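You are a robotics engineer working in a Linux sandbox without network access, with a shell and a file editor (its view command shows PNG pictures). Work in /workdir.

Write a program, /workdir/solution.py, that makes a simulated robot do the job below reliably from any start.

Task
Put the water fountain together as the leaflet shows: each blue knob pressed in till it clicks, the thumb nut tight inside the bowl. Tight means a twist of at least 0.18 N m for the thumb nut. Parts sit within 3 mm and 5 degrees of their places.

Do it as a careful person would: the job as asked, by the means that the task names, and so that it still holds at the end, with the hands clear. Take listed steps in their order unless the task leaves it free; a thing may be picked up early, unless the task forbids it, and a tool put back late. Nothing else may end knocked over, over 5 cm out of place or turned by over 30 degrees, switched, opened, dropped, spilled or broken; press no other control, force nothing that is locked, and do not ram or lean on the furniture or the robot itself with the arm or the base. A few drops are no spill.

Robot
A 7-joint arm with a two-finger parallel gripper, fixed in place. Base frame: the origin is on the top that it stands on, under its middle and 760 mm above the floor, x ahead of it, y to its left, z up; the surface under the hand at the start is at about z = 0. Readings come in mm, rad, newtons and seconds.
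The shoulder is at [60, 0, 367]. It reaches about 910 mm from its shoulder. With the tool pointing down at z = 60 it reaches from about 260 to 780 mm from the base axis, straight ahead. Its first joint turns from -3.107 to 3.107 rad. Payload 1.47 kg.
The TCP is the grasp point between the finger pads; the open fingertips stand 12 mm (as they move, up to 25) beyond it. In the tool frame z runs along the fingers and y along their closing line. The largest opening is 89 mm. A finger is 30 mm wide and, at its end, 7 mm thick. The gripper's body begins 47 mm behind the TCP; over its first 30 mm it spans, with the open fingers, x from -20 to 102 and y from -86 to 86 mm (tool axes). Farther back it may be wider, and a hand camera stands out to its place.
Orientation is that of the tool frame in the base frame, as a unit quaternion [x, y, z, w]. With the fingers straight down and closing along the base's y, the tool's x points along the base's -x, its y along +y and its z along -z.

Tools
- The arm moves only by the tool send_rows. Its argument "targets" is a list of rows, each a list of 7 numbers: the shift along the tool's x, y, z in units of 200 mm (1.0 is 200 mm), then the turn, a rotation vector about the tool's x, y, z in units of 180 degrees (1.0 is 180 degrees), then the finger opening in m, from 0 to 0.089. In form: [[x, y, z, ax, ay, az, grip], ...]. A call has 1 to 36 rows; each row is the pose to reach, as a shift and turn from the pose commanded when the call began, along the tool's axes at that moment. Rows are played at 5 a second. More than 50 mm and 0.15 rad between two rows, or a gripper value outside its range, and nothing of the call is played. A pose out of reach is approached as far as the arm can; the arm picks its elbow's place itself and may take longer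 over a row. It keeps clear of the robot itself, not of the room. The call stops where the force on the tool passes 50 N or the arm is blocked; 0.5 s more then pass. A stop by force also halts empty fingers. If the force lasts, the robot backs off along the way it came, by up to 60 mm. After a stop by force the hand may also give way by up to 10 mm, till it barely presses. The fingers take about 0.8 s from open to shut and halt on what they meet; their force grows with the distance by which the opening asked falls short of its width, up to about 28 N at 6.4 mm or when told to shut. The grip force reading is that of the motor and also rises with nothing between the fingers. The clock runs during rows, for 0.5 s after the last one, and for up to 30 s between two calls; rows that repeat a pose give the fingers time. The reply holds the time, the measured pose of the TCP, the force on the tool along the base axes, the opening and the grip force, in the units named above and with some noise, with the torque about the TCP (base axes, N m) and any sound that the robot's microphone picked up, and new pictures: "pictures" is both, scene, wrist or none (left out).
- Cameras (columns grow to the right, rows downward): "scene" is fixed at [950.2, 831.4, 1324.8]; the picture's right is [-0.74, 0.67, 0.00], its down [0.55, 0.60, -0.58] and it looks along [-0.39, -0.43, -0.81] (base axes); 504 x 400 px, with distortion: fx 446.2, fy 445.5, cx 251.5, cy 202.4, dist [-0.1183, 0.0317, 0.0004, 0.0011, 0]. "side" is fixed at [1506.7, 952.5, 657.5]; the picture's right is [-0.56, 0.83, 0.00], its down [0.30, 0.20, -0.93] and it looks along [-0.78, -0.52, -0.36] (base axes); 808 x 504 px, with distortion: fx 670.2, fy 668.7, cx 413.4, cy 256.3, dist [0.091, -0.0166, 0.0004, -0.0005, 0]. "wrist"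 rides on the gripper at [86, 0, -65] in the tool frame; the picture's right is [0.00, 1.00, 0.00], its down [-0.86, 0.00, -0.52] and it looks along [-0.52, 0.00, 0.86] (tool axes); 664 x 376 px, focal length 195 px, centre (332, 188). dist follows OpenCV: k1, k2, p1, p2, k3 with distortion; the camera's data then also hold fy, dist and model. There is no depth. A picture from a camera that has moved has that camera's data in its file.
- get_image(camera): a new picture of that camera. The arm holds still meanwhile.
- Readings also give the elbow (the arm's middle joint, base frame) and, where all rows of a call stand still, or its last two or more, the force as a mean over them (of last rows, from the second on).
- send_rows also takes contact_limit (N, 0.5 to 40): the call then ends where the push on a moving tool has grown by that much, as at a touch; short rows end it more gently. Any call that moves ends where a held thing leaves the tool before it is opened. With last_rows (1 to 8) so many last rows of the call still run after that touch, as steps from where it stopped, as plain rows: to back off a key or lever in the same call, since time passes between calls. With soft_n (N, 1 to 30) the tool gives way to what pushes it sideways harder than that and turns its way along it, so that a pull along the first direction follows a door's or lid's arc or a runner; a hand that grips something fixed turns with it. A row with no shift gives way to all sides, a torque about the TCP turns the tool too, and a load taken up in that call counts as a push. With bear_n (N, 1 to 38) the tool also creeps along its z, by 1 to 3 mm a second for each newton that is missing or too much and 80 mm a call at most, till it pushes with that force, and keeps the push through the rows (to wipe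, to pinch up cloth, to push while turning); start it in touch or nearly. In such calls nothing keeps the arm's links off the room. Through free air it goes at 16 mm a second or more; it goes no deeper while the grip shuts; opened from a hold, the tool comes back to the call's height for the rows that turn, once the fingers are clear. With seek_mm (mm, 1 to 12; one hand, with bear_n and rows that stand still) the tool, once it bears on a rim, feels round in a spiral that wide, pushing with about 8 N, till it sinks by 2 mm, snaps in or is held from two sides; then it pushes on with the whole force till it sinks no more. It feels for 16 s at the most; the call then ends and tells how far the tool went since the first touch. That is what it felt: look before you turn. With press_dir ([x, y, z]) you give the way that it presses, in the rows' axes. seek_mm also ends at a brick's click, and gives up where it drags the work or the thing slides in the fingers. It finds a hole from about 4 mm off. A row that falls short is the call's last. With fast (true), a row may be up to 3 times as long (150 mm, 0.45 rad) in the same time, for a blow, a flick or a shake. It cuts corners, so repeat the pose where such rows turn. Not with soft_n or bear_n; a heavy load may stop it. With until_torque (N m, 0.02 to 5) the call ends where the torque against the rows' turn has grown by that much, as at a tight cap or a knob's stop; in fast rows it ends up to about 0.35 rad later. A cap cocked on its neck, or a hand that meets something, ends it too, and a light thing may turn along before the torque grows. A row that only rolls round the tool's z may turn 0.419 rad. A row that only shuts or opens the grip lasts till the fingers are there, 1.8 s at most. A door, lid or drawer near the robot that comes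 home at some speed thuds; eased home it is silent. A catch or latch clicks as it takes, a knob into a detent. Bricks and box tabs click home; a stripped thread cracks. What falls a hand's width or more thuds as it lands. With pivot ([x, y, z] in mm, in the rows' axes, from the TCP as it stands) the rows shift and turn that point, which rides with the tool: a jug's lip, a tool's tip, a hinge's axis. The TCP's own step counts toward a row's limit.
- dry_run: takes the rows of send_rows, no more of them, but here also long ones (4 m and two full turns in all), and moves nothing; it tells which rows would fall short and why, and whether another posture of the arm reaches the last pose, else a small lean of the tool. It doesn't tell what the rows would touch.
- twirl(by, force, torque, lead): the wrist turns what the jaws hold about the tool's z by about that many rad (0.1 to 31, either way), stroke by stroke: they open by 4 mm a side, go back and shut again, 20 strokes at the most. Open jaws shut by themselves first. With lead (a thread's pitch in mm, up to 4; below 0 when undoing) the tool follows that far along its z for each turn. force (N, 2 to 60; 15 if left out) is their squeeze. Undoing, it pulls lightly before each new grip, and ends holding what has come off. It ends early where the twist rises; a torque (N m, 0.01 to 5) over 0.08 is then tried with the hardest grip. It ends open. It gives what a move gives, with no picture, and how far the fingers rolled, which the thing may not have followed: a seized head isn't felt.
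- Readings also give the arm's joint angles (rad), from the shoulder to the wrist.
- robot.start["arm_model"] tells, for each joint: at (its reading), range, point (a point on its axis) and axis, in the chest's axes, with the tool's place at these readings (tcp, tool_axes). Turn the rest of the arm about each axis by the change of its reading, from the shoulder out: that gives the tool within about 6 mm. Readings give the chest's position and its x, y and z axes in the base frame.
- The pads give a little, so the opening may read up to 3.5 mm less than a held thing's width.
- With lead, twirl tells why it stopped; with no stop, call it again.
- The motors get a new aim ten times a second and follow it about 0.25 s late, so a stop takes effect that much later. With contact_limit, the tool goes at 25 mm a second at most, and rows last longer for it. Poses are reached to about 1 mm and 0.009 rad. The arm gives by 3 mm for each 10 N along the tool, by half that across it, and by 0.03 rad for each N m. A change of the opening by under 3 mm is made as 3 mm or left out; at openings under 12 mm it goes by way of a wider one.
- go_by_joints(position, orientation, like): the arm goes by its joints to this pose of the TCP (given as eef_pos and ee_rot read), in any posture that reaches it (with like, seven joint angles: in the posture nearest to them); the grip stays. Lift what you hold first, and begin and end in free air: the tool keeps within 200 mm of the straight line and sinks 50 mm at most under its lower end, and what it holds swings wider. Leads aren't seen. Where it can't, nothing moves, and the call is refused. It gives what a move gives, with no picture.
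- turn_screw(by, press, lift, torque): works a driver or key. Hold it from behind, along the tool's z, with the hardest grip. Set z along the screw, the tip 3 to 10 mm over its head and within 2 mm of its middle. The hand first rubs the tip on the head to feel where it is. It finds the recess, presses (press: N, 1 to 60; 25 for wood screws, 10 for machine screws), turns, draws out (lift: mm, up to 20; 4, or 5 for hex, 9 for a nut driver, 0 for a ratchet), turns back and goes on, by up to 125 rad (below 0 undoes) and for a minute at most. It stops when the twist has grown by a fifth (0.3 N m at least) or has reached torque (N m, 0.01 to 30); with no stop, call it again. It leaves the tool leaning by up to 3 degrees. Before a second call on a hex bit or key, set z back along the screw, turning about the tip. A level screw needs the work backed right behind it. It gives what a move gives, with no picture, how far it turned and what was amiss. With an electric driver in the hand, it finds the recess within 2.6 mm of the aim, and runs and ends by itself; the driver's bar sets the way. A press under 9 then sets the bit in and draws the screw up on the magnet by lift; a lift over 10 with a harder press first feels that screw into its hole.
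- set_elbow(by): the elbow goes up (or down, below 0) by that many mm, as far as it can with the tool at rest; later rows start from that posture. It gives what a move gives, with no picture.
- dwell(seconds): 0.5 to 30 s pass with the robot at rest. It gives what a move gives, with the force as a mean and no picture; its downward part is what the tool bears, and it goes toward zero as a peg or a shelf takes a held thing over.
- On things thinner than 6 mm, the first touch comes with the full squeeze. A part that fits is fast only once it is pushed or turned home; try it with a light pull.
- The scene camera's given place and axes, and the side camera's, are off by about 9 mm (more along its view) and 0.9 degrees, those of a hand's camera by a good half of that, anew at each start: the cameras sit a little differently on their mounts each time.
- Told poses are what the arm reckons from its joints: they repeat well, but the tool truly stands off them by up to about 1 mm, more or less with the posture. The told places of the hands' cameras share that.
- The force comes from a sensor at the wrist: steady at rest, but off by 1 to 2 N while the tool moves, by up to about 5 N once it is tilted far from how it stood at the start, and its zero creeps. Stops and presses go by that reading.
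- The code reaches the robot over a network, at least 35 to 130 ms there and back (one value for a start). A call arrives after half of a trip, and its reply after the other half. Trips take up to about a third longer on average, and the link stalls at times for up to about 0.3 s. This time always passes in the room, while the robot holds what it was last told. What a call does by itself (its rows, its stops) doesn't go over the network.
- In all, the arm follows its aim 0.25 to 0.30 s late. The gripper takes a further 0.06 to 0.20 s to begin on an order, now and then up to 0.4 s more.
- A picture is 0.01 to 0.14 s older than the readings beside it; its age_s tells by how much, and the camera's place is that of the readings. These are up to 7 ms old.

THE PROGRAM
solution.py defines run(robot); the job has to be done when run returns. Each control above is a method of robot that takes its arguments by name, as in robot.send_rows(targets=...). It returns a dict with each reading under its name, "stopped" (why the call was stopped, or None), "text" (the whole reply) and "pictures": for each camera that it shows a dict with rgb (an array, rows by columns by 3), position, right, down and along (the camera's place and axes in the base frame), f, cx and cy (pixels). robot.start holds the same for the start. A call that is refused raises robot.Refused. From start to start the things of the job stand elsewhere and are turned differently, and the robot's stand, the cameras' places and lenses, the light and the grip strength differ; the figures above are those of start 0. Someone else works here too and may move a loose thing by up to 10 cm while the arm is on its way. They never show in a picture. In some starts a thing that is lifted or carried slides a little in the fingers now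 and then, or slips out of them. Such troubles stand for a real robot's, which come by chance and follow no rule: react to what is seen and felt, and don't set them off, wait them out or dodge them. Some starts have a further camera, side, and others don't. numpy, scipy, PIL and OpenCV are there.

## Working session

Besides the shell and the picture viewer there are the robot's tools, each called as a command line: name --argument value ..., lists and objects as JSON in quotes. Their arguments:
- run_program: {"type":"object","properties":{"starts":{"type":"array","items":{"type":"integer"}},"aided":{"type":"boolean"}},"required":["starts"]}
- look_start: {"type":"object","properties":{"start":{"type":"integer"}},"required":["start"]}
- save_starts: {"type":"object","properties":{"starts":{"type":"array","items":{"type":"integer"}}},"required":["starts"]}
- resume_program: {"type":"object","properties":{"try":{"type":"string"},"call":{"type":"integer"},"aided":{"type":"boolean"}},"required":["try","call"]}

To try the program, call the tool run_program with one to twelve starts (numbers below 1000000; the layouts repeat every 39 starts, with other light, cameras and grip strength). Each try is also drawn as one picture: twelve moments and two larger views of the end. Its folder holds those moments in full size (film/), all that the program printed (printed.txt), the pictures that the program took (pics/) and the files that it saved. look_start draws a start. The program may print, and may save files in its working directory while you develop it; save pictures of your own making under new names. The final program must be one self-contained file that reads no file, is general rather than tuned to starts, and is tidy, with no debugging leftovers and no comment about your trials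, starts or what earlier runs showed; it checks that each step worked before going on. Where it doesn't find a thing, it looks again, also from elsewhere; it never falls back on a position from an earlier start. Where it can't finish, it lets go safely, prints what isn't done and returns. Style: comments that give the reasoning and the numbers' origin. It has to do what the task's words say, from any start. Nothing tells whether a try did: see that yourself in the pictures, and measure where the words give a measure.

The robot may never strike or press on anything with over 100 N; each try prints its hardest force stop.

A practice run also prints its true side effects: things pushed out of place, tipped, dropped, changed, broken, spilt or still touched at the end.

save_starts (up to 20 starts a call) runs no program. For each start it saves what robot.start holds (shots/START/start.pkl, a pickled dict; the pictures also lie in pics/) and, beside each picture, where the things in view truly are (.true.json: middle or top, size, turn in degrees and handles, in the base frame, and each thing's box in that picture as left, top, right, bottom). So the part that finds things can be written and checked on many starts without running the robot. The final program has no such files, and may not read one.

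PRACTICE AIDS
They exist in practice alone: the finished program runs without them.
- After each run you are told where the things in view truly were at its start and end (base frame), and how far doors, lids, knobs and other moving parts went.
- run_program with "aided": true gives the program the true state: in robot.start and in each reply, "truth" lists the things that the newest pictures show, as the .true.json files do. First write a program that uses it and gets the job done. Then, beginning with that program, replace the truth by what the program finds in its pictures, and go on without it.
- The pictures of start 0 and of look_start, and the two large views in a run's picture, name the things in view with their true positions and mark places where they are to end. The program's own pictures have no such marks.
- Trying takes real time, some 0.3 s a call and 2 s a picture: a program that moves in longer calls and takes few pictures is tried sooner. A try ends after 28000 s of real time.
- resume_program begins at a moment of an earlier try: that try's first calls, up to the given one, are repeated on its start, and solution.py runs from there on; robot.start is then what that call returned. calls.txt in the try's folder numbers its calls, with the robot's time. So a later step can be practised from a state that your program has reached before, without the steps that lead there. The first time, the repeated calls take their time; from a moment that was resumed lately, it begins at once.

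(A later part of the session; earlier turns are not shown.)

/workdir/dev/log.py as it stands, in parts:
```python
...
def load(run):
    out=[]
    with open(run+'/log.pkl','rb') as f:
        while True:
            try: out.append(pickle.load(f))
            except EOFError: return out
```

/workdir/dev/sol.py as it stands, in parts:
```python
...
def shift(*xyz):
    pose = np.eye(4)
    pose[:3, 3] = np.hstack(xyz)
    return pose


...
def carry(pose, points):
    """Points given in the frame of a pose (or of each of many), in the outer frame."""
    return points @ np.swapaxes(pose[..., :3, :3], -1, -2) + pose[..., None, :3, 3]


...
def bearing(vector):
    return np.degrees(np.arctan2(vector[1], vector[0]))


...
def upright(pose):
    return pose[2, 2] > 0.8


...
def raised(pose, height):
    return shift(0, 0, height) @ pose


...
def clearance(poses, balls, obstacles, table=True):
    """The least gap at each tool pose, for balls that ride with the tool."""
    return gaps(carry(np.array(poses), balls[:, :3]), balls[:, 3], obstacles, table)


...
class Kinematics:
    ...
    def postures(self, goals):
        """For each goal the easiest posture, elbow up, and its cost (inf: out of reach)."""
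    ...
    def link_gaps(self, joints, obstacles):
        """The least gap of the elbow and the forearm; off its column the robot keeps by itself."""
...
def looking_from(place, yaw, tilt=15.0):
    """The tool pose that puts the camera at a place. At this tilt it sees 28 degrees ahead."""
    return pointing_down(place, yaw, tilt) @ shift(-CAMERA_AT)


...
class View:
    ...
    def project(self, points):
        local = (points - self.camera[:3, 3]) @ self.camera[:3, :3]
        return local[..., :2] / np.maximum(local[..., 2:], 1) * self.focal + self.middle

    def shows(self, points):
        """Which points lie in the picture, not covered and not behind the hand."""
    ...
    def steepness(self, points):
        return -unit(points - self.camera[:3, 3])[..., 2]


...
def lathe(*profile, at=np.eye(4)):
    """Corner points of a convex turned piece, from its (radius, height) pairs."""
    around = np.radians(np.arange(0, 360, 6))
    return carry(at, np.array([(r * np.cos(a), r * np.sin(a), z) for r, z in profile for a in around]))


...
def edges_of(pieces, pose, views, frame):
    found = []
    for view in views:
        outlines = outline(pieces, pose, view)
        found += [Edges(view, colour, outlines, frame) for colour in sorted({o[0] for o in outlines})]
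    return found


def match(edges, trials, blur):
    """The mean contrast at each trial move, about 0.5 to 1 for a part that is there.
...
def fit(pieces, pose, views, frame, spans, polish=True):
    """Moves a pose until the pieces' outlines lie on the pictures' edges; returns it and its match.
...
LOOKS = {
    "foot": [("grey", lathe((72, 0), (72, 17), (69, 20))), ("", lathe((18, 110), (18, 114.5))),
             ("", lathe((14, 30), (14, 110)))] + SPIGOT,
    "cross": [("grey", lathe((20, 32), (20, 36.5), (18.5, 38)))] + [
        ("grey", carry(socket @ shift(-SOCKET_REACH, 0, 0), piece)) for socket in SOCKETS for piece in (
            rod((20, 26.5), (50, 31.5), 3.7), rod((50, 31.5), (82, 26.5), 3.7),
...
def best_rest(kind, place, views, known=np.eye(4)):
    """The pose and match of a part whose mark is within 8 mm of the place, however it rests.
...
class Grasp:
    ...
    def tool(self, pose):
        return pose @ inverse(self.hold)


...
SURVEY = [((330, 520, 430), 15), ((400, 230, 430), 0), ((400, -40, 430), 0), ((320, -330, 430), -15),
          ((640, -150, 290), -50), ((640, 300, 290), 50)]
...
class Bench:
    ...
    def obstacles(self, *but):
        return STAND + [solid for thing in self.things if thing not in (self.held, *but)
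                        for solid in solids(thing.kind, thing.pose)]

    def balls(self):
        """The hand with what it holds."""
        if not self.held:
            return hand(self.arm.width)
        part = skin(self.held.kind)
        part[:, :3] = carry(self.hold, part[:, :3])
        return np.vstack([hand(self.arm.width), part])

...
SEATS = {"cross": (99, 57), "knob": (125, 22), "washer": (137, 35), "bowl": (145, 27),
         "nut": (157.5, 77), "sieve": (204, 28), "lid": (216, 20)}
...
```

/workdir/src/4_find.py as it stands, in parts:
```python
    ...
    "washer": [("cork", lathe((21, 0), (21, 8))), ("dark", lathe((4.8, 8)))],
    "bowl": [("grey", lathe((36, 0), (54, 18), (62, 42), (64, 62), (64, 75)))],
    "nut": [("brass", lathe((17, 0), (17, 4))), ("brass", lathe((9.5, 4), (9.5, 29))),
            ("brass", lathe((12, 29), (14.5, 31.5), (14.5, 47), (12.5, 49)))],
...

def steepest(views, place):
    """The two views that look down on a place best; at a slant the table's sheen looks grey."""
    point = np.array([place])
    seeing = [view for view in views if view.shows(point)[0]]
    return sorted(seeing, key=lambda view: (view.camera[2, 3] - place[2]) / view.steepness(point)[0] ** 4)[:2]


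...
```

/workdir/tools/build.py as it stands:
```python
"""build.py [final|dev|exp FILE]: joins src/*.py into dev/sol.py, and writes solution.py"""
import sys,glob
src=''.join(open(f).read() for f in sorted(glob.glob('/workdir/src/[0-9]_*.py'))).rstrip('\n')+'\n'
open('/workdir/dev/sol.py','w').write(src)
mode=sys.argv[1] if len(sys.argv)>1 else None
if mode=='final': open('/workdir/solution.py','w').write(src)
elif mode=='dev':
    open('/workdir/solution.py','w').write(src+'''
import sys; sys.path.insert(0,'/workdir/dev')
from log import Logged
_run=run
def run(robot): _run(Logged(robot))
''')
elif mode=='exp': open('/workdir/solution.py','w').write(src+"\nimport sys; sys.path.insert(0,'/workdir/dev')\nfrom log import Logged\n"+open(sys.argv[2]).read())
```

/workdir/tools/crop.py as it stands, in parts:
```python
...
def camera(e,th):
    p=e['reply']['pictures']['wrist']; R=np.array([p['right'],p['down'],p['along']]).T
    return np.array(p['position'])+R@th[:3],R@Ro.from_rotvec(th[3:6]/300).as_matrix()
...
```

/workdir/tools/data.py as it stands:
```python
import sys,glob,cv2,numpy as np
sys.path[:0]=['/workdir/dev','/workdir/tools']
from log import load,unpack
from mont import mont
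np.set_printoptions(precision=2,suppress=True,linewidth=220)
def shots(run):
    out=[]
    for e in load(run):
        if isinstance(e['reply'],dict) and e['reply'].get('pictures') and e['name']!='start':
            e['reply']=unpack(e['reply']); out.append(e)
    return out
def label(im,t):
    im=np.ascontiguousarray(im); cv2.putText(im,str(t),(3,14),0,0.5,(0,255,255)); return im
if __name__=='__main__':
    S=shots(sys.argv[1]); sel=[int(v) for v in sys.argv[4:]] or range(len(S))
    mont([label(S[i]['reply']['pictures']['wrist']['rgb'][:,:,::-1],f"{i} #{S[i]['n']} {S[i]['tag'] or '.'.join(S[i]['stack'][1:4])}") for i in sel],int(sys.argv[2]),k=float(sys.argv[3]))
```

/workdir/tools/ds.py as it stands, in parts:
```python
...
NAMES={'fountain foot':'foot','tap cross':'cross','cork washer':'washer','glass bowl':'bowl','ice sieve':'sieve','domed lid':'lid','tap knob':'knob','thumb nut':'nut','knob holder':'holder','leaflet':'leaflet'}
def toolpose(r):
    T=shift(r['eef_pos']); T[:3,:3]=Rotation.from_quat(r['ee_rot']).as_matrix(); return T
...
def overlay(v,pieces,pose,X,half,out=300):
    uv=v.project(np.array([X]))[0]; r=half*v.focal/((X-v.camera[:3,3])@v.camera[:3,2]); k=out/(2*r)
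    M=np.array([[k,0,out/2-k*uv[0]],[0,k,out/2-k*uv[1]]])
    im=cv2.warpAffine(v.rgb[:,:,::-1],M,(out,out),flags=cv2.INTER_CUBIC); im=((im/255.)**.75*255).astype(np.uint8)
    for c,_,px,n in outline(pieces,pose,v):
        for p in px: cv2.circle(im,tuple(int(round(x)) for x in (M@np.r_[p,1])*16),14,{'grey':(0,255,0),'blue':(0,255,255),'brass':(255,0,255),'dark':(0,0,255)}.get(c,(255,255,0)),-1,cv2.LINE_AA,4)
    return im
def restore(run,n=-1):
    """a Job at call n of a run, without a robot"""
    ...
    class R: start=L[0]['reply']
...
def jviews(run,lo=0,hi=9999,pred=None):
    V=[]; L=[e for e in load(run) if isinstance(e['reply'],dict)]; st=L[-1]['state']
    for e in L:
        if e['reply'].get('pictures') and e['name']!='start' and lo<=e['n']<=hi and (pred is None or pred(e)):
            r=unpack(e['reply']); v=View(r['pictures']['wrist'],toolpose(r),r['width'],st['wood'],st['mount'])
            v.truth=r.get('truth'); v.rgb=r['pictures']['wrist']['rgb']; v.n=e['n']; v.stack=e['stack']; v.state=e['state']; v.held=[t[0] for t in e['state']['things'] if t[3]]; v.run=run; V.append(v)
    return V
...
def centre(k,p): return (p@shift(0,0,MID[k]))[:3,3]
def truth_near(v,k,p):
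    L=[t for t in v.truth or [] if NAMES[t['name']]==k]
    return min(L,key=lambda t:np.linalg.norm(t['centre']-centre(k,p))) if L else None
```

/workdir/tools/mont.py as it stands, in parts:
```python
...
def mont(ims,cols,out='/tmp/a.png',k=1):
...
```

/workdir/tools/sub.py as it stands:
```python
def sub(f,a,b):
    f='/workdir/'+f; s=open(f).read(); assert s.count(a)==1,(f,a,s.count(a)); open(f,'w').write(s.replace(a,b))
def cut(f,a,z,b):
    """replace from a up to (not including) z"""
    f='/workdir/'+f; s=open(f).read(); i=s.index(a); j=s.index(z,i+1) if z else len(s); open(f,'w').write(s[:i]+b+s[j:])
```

```bash
cd /workdir && python tools/tr.py runs/017_start9 358 384 lid sieve bowl| cut -c1-260; python - <<'E'
import sys; sys.path.insert(0,'/workdir/tools')
from ds import *
V=jviews('runs/017_start9',358,384)
mont([label(v.rgb[:,:,::-1],v.n) for v in V],3,k=.7)
E
```

```text
358 821s release.jaws.send  [372.6  47.4 243.3] F [ 0.   0.3 -0.4] w 29.9  
359 822s release.line.send  [372.2  47.3 271.6] F [-0.1  0.2 -0.5] w 29.9  
360 823s seat.look.send  [372.4  47.3 271.8] F [ 0.1  0.3 -0.4] w 29.9  lid[-0.2 -0.3  0.5] t0 sieve[ 0.7 -0.4 -0. ] t0 bowl[ 0.7 -1.4 -0.5] t0
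361 824s seat.line.send  [372.6  47.1 299.7] F [ 0.2  0.4 -0.5] w 29.9  
362 825s seat.look.send  [372.6  47.3 299.4] F [ 0.2  0.4 -0.6] w 29.9  lid[-0.2 -0.3  0.5] t0 sieve[ 0.7 -0.4 -0. ] t0 bowl[ 0.7 -1.4 -0.5] t0
363 826s look_from.go.travel  [366.   32.5 301.7] F [ 0.4  0.6 -0.7] w 29.9  
364 828s look_from.go.travel  [361.7  20.2 303.6] F [ 0.1  0.4 -0.6] w 29.9  
365 829s look_from.go.travel  [358.8   9.1 308.4] F [ 0.1  0.7 -0.7] w 29.9  
366 830s look_from.go.travel  [358.9  -1.7 315.5] F [ 0.4  0.4 -0.5] w 29.9  
367 831s look_from.look.send  [359.   -1.6 315.6] F [ 0.4  0.5 -0.4] w 29.9  lid[-0.2 -0.3  0.5] t0 sieve[ 0.7 -0.4 -0. ] t0 bowl[ 0.7 -1.4 -0.5] t0
368 833s take.go.travel  [432.9  21.5 293.5] F [ 0.   0.3 -0.3] w 29.9  
369 835s take.go.travel  [504.3  80.7 246. ] F [ 0.3  0.2 -0.8] w 29.9  
370 836s take.go.travel  [473.5 148.7 208.8] F [ 0.4  0.5 -0.3] w 29.9  
371 838s take.go.travel  [429.8 212.9 175.7] F [ 0.4  0.  -0.3] w 29.9  
372 839s take.jaws.send  [430.  212.6 175.6] F [ 0.2  0.1 -0.4] w 36.9  
373 840s take.look.send  [430.  212.6 175.7] F [ 0.2  0.1 -0.4] w 36.9  lid[-0.2 -0.3  0.5] t0 sieve[ 0.7 -0.4 -0. ] t0 bowl[ 0.7 -1.4 -0.5] t0
374 841s take.line.send  [430.  212.5 175.7] F [ 0.2  0.1 -0.4] w 36.9  
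375 844s take.line.send {'contact_limit': 6} [430.  211.8 105.3] F [ 0.3  0.6 -0.7] w 36.9  
376 845s take.look.send  [430.2 211.9 105.7] F [ 0.2  0.6 -0.7] w 36.9  lid[-0.2  0.   0.5] t0 sieve[ 0.7 -0.4 -0. ] t0 bowl[ 0.7 -1.4 -0.5] t0
377 846s take.line.send  [430.2 211.9 105.6] F [ 0.2  0.6 -0.7] w 36.9  
378 848s take.line.send {'contact_limit': 6} [430.6 212.1  70.8] F [ 0.1  0.4 -0.4] w 37.2  
379 850s take.jaws.send  [430.5 212.1  70.8] F [ 0.   0.5 -0.1] w 23.7  
380 852s take.line.send  [430.1 212.2 176.3] F [ 0.1  0.4 -1.8] w 23.7  
381 853s travel.line.send  [429.9 212.  266.2] F [ 0.4  0.5 -1.8] w 23.7  
382 856s lower.go.travel  [575.6 179.9 275.5] F [ 0.1  0.6 -1.9] w 23.7  
383 857s lower.go.travel  [371.7  48.  332.7] F [ 0.3  0.4 -0.7] w 9.9  
384 860s recover.jaws.send  [372.7  47.5 332.3] F [ 0.2  0.6 -0.5] w 17.9  
```

View /tmp/a.png

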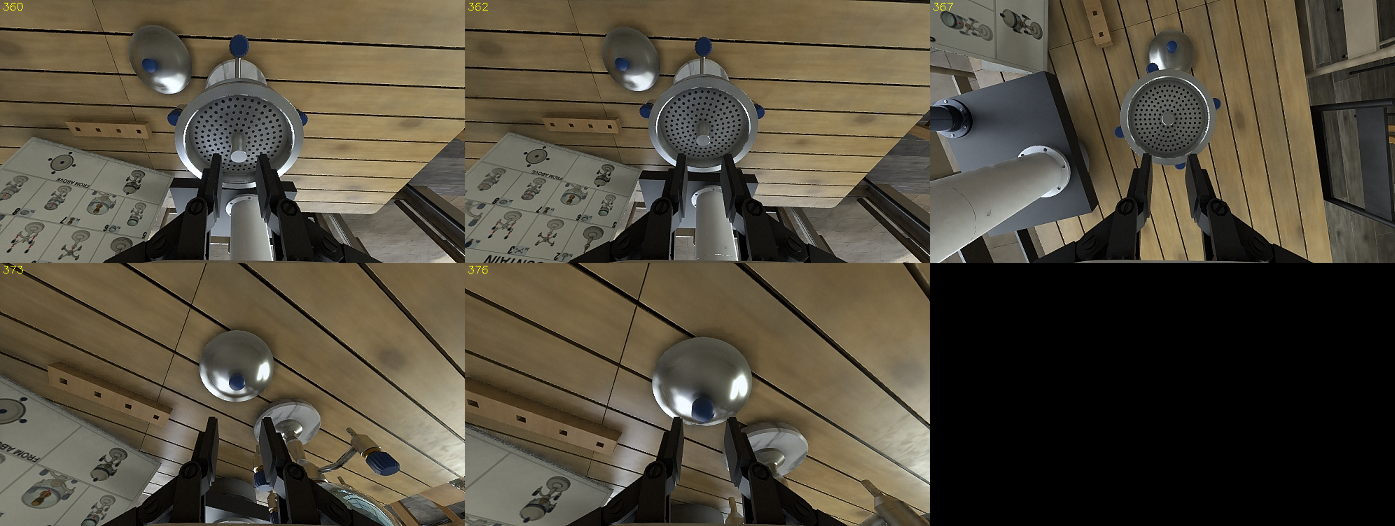

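```bash
cd /workdir && python tools/tr.py runs/017_start9 353 357 sieve bowl| cut -c1-200; python - <<'E'
import sys; sys.path.insert(0,'/workdir/tools')
from ds import *
for e in load('runs/017_start2'):
    if 'tighten' in e['stack']: print(e['reply']['moment'][2],end=' ' if 'twist' in e['stack'] else f" [{bearing(toolpose(e['reply'])[:3,0]):.1f} w{e['reply']['width']}]\n")
print()
ims=[]
for run in ('runs/017_start12','runs/017_start9'):
  V=jviews(run,0,999,lambda e:'take' in e['stack'])
  for v in V:
    b=[p for k,p,s,h in v.state['things'] if k=='bowl' and not s]
    if b and np.linalg.norm(b[0][:2,3]-v.tool[:2,3])<75:
        q,m=best_rest('bowl',b[0][:2,3],[v],b[0]); t=truth_near(v,'bowl',q)
        print(run[-7:],v.n,v.tool[:3,3].round(),round(float(m),2),(t['centre']-centre('bowl',q)).round(1))
        if len(ims)<4 or run[-1]=='9': ims.append(label(overlay(v,LOOKS['bowl'],q,centre('bowl',q),100,330),v.n))
mont(ims,4)
E
```

```text
353 810s lower.go.travel  [371.5  47.2 293.8] F [ 0.3  0.3 -1.6] w 16.1  
354 811s lower.look.send  [371.9  47.6 293.9] F [ 0.3  0.3 -1.5] w 16.1  *sieve[-0.  -0.6 -2.9] t0 bowl[ 0.7 -1.4 -0.5] t0
355 816s lower.line.send {'contact_limit': 4} [372.8  47.5 243.3] F [ 0.   0.5 -0.7] w 16.1 stopped in row 19: the force on the tool changed by as much as was asked; the commanded pose now lies on the
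356 818s settle.press.send {'bear_n': 4} [372.7  47.5 243.3] F [ 0.3 -0.1  2.8] w 16.1  
357 819s excess.look.send  [372.7  47.5 243.3] F [ 0.5 -0.2  3.1] w 16.1  *sieve[ 0.1 -0.5 -2.3] t0 bowl[ 0.7 -1.4 -0.5] t0
0.06 [9.6 w30.0]
0.36 [7.9 w30.0]
0.32 0.16 0.28 0.24 0.1 0.13 0.29 [6.1 w30.0]
0.19 0.22 0.24 0.23 0.07 0.07 0.27 [4.0 w30.0]
0.28 0.28 0.18 0.21 0.23 0.19 0.27 [1.9 w29.5]
0.13 0.23 0.19 0.16 0.12 0.18 0.15 [-0.1 w29.5]
0.21 0.12 0.16 0.02 0.02 0.2 0.18 [-2.4 w29.5]
0.1 0.07 -0.04 0.01 -0.12 0.0 0.24 [-4.1 w29.2]
0.03 0.02 0.2 0.16 0.14 0.0 0.25 [-6.0 w29.2]
0.3 0.27 0.31 0.24 0.12 0.1 0.44 [-7.7 w28.8]
0.27 0.24 0.23 0.17 0.11 0.16 0.46 [-9.8 w28.8]
0.43 0.23 0.22 0.14 0.36 0.35 0.51 [-11.7 w29.2]
0.46 0.41 0.4 0.39 0.41 0.23 
start12 253 [ 324. -357.  185.] 0.41 [-0.5  0.6  0.5]
start12 256 [ 323. -357.  115.] 0.21 [-0.7  1.2  0.5]
start12 260 [ 324. -358.  184.] 0.4 [-0.6  0.8  0.5]
start12 263 [ 324. -357.  114.] 0.2 [-0.9  0.9  0.5]
start12 267 [ 323. -358.  185.] 0.4 [-0.4  0.8  0.5]
start12 270 [ 323. -357.  114.] 0.2 [-0.5  0.8  0.5]
start12 274 [ 324. -358.  184.] 0.4 [-0.5  0.8  0.5]
start12 277 [ 323. -358.  114.] 0.2 [-0.6  1.2  0.5]
start12 281 [ 324. -358.  184.] 0.42 [-0.4  0.9  0.5]
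start12 284 [ 323. -358.  115.] 0.21 [-0.6  1.   0.5]
start12 288 [ 323. -358.  184.] 0.41 [-0.3  0.9  0.5]
start12 291 [ 323. -358.  115.] 0.21 [-0.6  1.   0.5]
start12 295 [ 323. -358.  184.] 0.41 [-0.4  0.7  0.5]
start12 298 [ 323. -357.  114.] 0.2 [-0.4  1.1  0.5]
start12 302 [ 323. -358.  185.] 0.38 [-0.5  0.7  0.5]
start12 305 [ 324. -358.  114.] 0.2 [-0.8  1.   0.5]
start12 309 [ 323. -358.  184.] 0.41 [-0.4  0.5  0.5]
start12 312 [ 323. -357.  115.] 0.21 [-0.5  1.   0.5]
_start9 239 [ 313. -274.  185.] 0.5 [-0.7  0.7  0.5]
_start9 242 [ 314. -272.  115.] 0.01 [33.9 17.8  0.5]
_start9 246 [ 313. -272.  185.] 0.03 [39.  11.5  0.5]
_start9 249 [ 364. -235.  185.] 0.48 [-0.7  0.4  0.5]
_start9 252 [ 365. -235.  114.] 0.24 [ 0.  -6.4  0.5]
```

View /tmp/a.png

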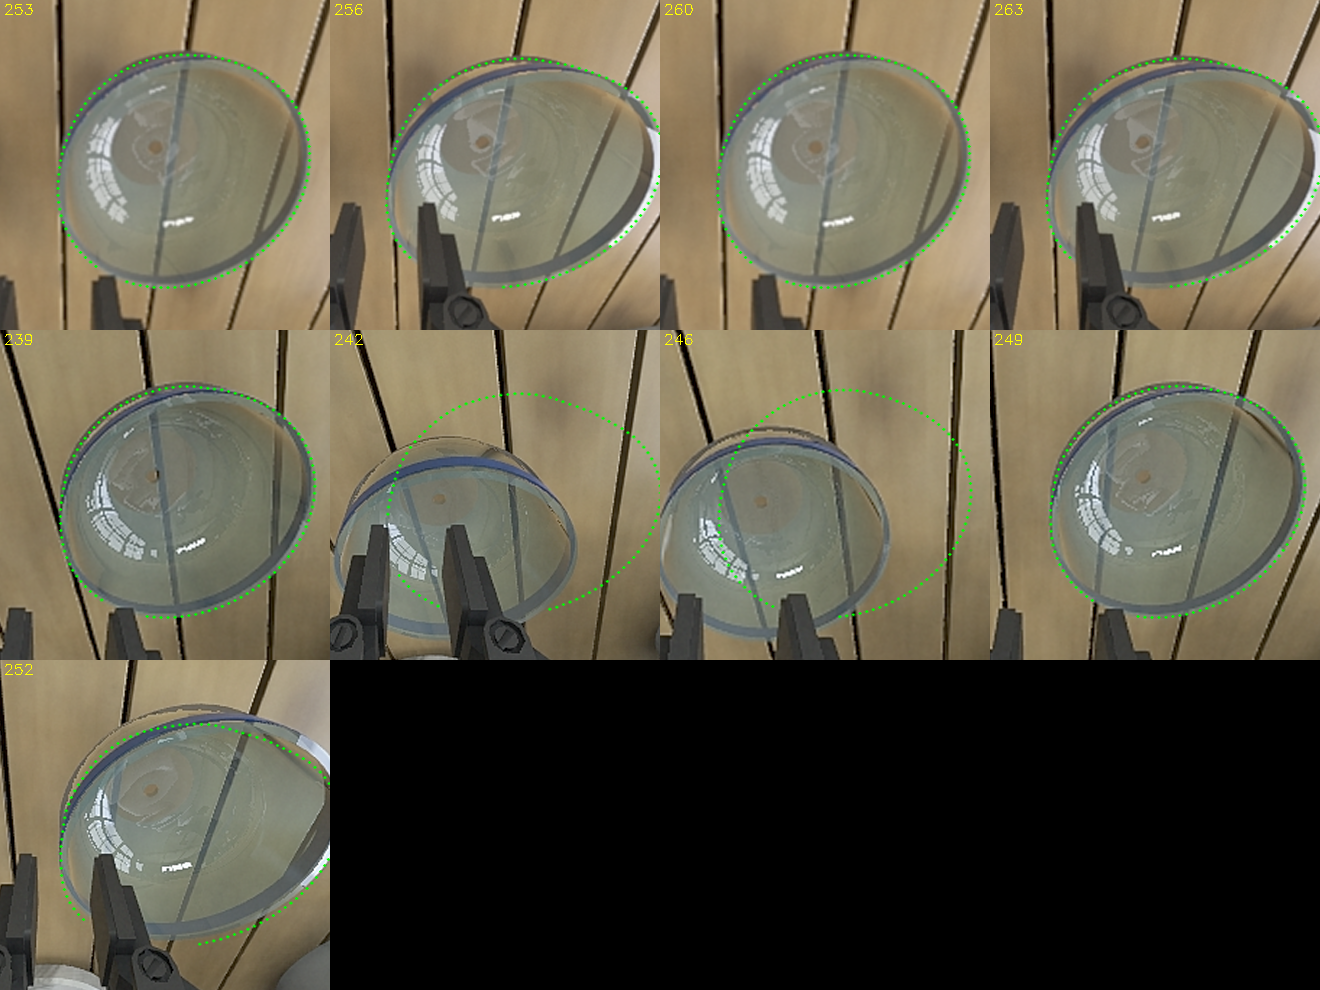

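```bash
cd /workdir && cat > /tmp/t11.py <<'E'
import sys; sys.path.insert(0,'/workdir/tools')
from ds import *
S=[]
for run in sorted(glob.glob('runs/01[4-7]_*')):
  for v in jviews(run,0,999,lambda e:'tour' not in e['stack'] or e['n']<25):
    T=[t for t in v.truth or [] if NAMES[t['name']]=='bowl']
    if not T: continue
    c=np.array(T[0]['centre']); p=shift(c[:2],0 if c[2]<39 else c[2]-37.5)
    if v.steepness(c[None])[0]<.6 and np.linalg.norm(c-v.camera[:3,3])>200 or not v.shows(c[None]+[0,0,37])[0]: continue
    if any(k=='sieve' and (s or h) for k,_,s,h in v.state['things']): continue
    d=v.camera[2,3]-p[2,3]-75
    g='held' if 'bowl' in v.held else 'seated' if c[2]>100 else 'low' if d<120 else 'hover' if d<200 else 'far'
    if g=='seated' and v.held: continue
    S.append((g,v,p))
for name,pieces in [('old',LOOKS['bowl'])]+[(f'r{r} z{z}',[('grey',lathe((r,z),(r,75)))]) for r in (63,64) for z in (62,66,70)]:
    out=[]
    for g in ('far','hover','low','held','seated'):
        E=[]
        for gg,v,p in S:
            if gg!=g: continue
            if g=='held':
                q,m=fit(pieces,raised(p,3),[v],p,(.5,.5,10,0,0,0))
            else: q,m=fit(pieces,p@shift(2,-2,0),[v],p,(6,6,0,0,0,0))
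            E.append((np.linalg.norm((q-p)[:2,3]) if g!='held' else (q-p)[2,3],m))
        E=np.array(E); out.append(f'{g}{len(E)} {E[:,0].mean():.1f}/{np.abs(E[:,0]).max():.1f} m{E[:,1].mean():.2f}/{E[:,1].min():.2f}')
    print(name,*out,sep=' | ')
E
python /tmp/t11.py
```

```text
Traceback (most recent call last):
  File "/tmp/t11.py", line 6, in <module>
    T=[t for t in v.truth or [] if NAMES[t['name']]=='bowl']
                                   ~~~~~^^^^^^^^^^^
KeyError: 'metal chair'
```

```bash
cd /workdir && python - <<'E'
import sys; sys.path.insert(0,'/workdir/tools')
from sub import *
sub('tools/ds.py',"def toolpose(r):","import collections; NAMES=collections.defaultdict(lambda:'other',NAMES)\ndef toolpose(r):")
E
python /tmp/t11.py
```

```text
old | far29 2.4/5.0 m0.48/0.35 | hover18 1.3/8.1 m0.46/0.31 | low15 1.2/1.4 m0.26/0.19 | held23 5.2/16.3 m0.14/0.01 | seated22 0.8/1.4 m0.41/0.23
r63 z62 | far29 1.8/3.1 m0.36/0.26 | hover18 2.1/2.6 m0.25/0.21 | low15 1.6/2.1 m0.18/0.13 | held23 -0.2/7.2 m0.17/0.12 | seated22 0.9/1.9 m0.28/0.17
r63 z66 | far29 1.7/3.1 m0.34/0.26 | hover18 2.8/3.1 m0.24/0.21 | low15 2.5/3.1 m0.18/0.14 | held23 -1.6/10.6 m0.14/0.11 | seated22 1.2/2.5 m0.27/0.16
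r63 z70 | far29 1.9/3.1 m0.33/0.26 | hover18 3.7/6.4 m0.24/0.21 | low15 3.6/4.7 m0.20/0.15 | held23 -1.7/12.0 m0.13/0.05 | seated22 1.7/2.9 m0.26/0.14
r64 z62 | far29 1.4/3.2 m0.45/0.32 | hover18 1.1/1.4 m0.43/0.32 | low15 0.6/1.1 m0.31/0.21 | held23 -0.6/4.9 m0.23/0.15 | seated22 0.6/1.2 m0.44/0.20
r64 z66 | far29 1.3/2.1 m0.43/0.31 | hover18 1.5/1.8 m0.41/0.33 | low15 1.3/1.8 m0.29/0.21 | held23 -1.1/9.5 m0.21/0.15 | seated22 0.6/1.1 m0.44/0.21
r64 z70 | far29 1.1/2.6 m0.41/0.28 | hover18 2.1/5.1 m0.38/0.30 | low15 2.3/3.1 m0.24/0.20 | held23 -1.6/11.0 m0.18/0.12 | seated22 0.9/1.8 m0.44/0.22
```

```bash
cd /workdir && cat >> /tmp/t11.py <<'E'
E
sed -n '1,/S.append/p' /tmp/t11.py > /tmp/t11a.py; cat /tmp/t11a.py - > /tmp/t12.py <<'E'
ims=[]
H=[(v,p) for g,v,p in S if g=='held']
pieces=[('grey',lathe((64,62),(64,75)))]
for v,p in [H[i] for i in (0,5,10,14,19,22)]:
    q,m=fit(pieces,raised(p,3),[v],p,(.5,.5,10,0,0,0))
    im=v.rgb[:,:,::-1].copy(); im=((im/255.)**.75*255).astype(np.uint8)
    for z,c in((75,(0,255,0)),(62,(0,255,255))):
        for u in v.project(carry(p,lathe((64,z)))): cv2.circle(im,tuple(int(x*16) for x in u),14,c,-1,cv2.LINE_AA,4)
    ims+=[label(im,f'{v.run[-9:]} {v.n} {(q-p)[2,3]:.1f}')]
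mont(ims,2,k=1)
E
python /tmp/t12.py
```

```text
(no output)
```

View /tmp/a.png

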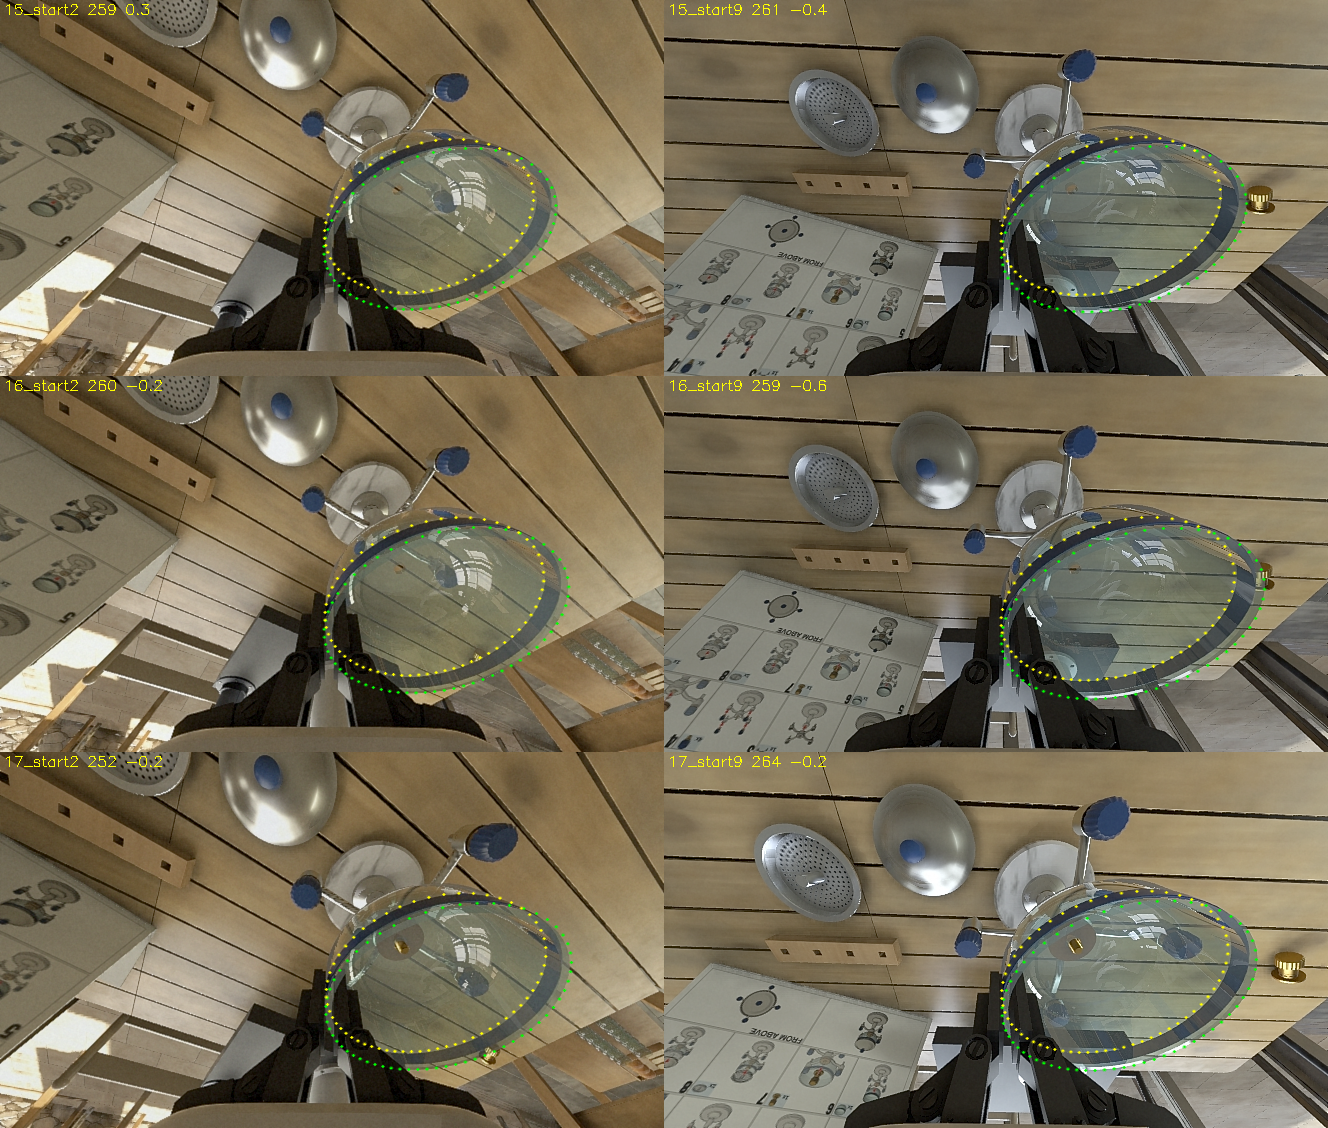

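```bash
cd /workdir && cat > /tmp/e.py <<'E'
import sys; sys.path.insert(0,'/workdir/tools')
from sub import *
sub('src/4_find.py','''    "bowl": [("grey", lathe((36, 0), (54, 18), (62, 42), (64, 62), (64, 75)))],
''','''    "bowl": [("grey", lathe((64, 62), (64, 75)))],      # under its band it is as clear as air
''')
sub('src/4_find.py','''

def steepest(views, place):''','''

def gauge(kind, pose, views):
    """How far over a pose a part is seen to be (from -6 to 30 mm), and its match there."""
    rises = np.arange(-6, 30, 1.5)
    scores = [match(edges_of(LOOKS[kind], raised(pose, rise), views, pose), np.zeros((1, 6)), 1.2)[0]
              for rise in rises]
    found, score = fit(LOOKS[kind], raised(pose, rises[np.argmax(scores)]), views, pose, (0.5, 0.5, 2, 0, 0, 0))
    return found[2, 3] - pose[2, 3], score


def steepest(views, place):''')
E
python /tmp/e.py; cat > /tmp/t13.py <<'E'
import sys; sys.path.insert(0,'/workdir/tools')
from ds import *
ims=[]; R={}
for run in sorted(r for a in sys.argv[1:] for r in glob.glob(a)):
    V=jviews(run,0,9999,lambda e:'seat' in e['stack']); last=None
    for v in V:
        th=v.state['things']; foot=[p for k,p,s,h in th if k=='foot'][0]
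        if v.held:
            k=last=v.held[0]; p=v.tool@v.state['hold']
            if k=='knob' or p[2,3]-SEATS[k][0]>30: continue
            g='held'; seat=p.copy(); seat[2,3]=SEATS[k][0]
        else:
            k=last
            if k in('knob',None): continue
            seat=[p for kk,p,s,h in th if kk==k][0]; g='top' if 'look_from' in v.stack else 'side'
        if k=='nut' and g!='held': seat=raised(seat,149.5-seat[2,3])
        t=truth_near(v,k,seat)
        if t is None: continue
        dz=t['centre'][2]-centre(k,seat)[2]
        z,m=gauge(k,seat,[v]); R.setdefault((k,g),[]).append((z-dz,m,dz))
        if abs(z-dz)>2.5: ims.append(label(overlay(v,LOOKS[k],raised(seat,z),centre(k,seat),{'nut':40,'washer':40}.get(k,110),220),f'{run[-9:]} {v.n} {z-dz:.0f}'))
for key,E in sorted(R.items()):
    E=np.array(E); print(key,len(E),f'err {E[:,0].mean():.1f} [{E[:,0].min():.1f},{E[:,0].max():.1f}] match {E[:,1].mean():.2f} min {E[:,1].min():.2f} true max {E[:,2].max():.0f}')
if ims: mont(ims[:24],6)
E
python /tmp/t13.py 'runs/01[5-7]_*'
```

```text
('bowl', 'held') 17 err -0.8 [-1.4,-0.2] match 0.23 min 0.17 true max 27
('bowl', 'side') 8 err -0.6 [-1.4,0.2] match 0.40 min 0.25 true max 0
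('bowl', 'top') 6 err 0.0 [-0.2,0.6] match 0.54 min 0.52 true max 0
('cross', 'held') 20 err 1.2 [0.4,1.9] match 0.31 min 0.27 true max 18
('cross', 'side') 12 err 2.1 [1.2,3.9] match 0.38 min 0.32 true max -0
('cross', 'top') 9 err 0.6 [-1.0,1.4] match 0.34 min 0.27 true max -0
('lid', 'held') 1 err 1.4 [1.4,1.4] match 0.16 min 0.16 true max -0
('lid', 'side') 2 err 1.2 [0.6,1.8] match 0.23 min 0.20 true max -1
('lid', 'top') 1 err 4.5 [4.5,4.5] match 0.54 min 0.54 true max -1
('nut', 'held') 6 err 1.2 [0.7,2.1] match 0.55 min 0.48 true max 0
('nut', 'side') 6 err -1.6 [-3.9,-0.1] match 0.74 min 0.63 true max 0
('nut', 'top') 2 err -4.4 [-5.1,-3.7] match 0.74 min 0.74 true max 0
('sieve', 'held') 3 err 2.1 [1.3,3.3] match 0.34 min 0.30 true max 0
('sieve', 'side') 4 err 1.6 [1.5,1.7] match 0.33 min 0.25 true max -0
('sieve', 'top') 2 err 1.7 [1.5,1.9] match 0.56 min 0.55 true max -0
('washer', 'held') 13 err 0.1 [-0.6,0.8] match 0.45 min 0.36 true max 21
('washer', 'side') 10 err -0.1 [-1.1,1.6] match 0.46 min 0.43 true max -0
('washer', 'top') 7 err -3.5 [-4.6,-1.8] match 0.42 min 0.36 true max -0
```

View /tmp/a.png

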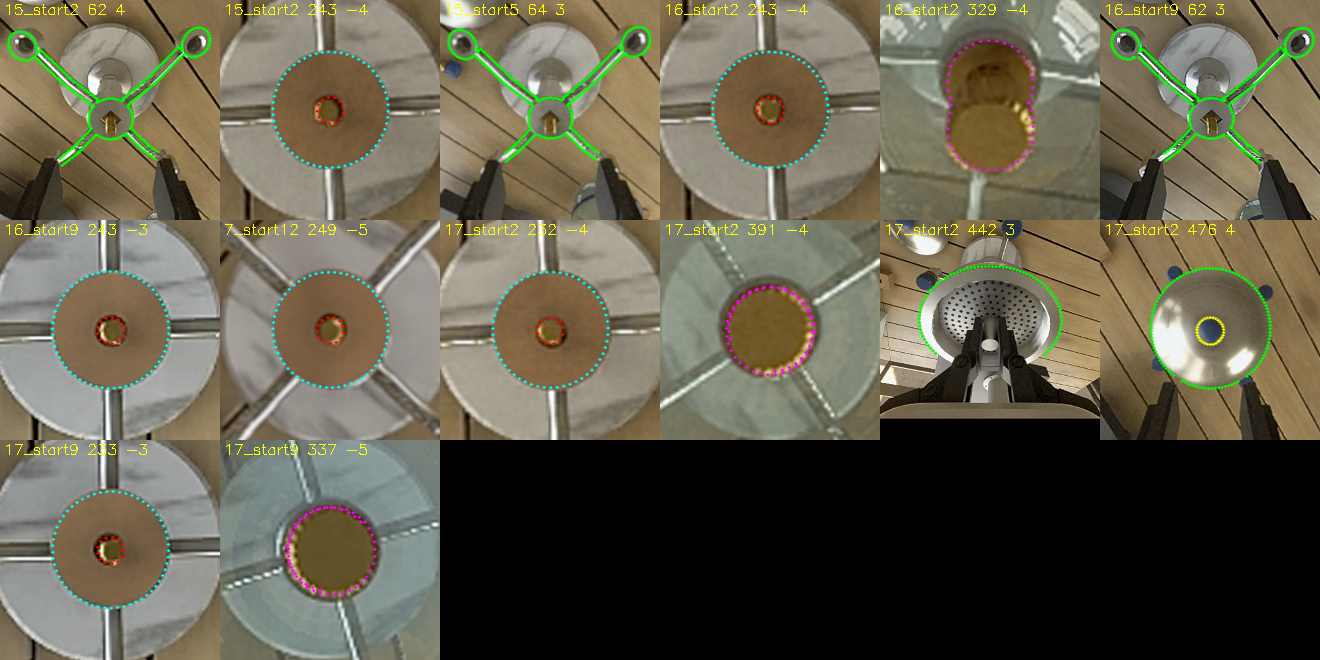

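```bash
cd /workdir && cat > /tmp/t14.py <<'E'
import sys; sys.path.insert(0,'/workdir/tools')
from ds import *
J=restore('runs/017_start9'); B=J.bench; A=J.arm
print(A.pose[:3,3],[(t.kind,t.pose[:3,3].round(),t.seated) for t in B.things if not t.seated])
for aside in ((0, 0, 0), (60, 110, 0), (-50, -110, 0)):
  for place,yaw in SURVEY:
    g=looking_from(np.add(place,aside),yaw); j,c=A.model.postures([g])
    print(aside,place,c.round(1),clearance([g],B.balls(),B.obstacles()).round(),A.model.link_gaps(j,B.obstacles()).round())
L=load('runs/017_start12')
n=[e['n'] for e in L if 'recover' in e['stack']][0]; print(n)
J=restore('runs/017_start12',n); B=J.bench
for t in B.things: print(t.kind,t.pose[:3,3].round(),round(bearing(t.pose[:3,0] if upright(t.pose) else t.pose[:3,2])),upright(t.pose),t.seated)
E
python /tmp/t14.py
```

```text
[393.6  70.  345.3] [('leaflet', array([141., 448.,   0.]), False), ('holder', array([260., 390.,   0.]), False)]
(0, 0, 0) (330, 520, 430) [0.1] [191.] [102.]
(0, 0, 0) (400, 230, 430) [0.1] [132.] [126.]
(0, 0, 0) (400, -40, 430) [0.1] [103.] [18.]
(0, 0, 0) (320, -330, 430) [0.1] [214.] [42.]
(0, 0, 0) (640, -150, 290) [0.1] [127.] [246.]
(0, 0, 0) (640, 300, 290) [0.] [156.] [227.]
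(60, 110, 0) (330, 520, 430) [0.1] [210.] [130.]
(60, 110, 0) (400, 230, 430) [0.1] [319.] [125.]
(60, 110, 0) (400, -40, 430) [0.] [89.] [85.]
(60, 110, 0) (320, -330, 430) [0.] [159.] [-25.]
(60, 110, 0) (640, -150, 290) [0.1] [152.] [269.]
(60, 110, 0) (640, 300, 290) [0.] [184.] [268.]
(-50, -110, 0) (330, 520, 430) [0.1] [183.] [103.]
(-50, -110, 0) (400, 230, 430) [0.2] [90.] [121.]
(-50, -110, 0) (400, -40, 430) [0.1] [110.] [-77.]
(-50, -110, 0) (320, -330, 430) [0.1] [324.] [125.]
(-50, -110, 0) (640, -150, 290) [0.] [176.] [240.]
(-50, -110, 0) (640, 300, 290) [0.1] [68.] [195.]
170
foot [395. 102.   0.] 2 True True
lid [431. 262.  -0.] 0 True False
cross [395. 102.  99.] 2 True True
bowl [ 262. -358.    0.] 0 True False
sieve [367. 450.   0.] 0 True False
washer [ 271. -184.    0.] 0 True False
nut [ 402. -322.   17.] -108 False False
knob [399.  10. 125.] 152 True True
knob [303. 100. 125.] -88 True True
knob [264. 307.  11.] -120 False False
knob [391. 194. 125.] -148 True True
leaflet [131. 493.  -0.] 70 True False
holder [260. 386.  -0.] 90 True False
```

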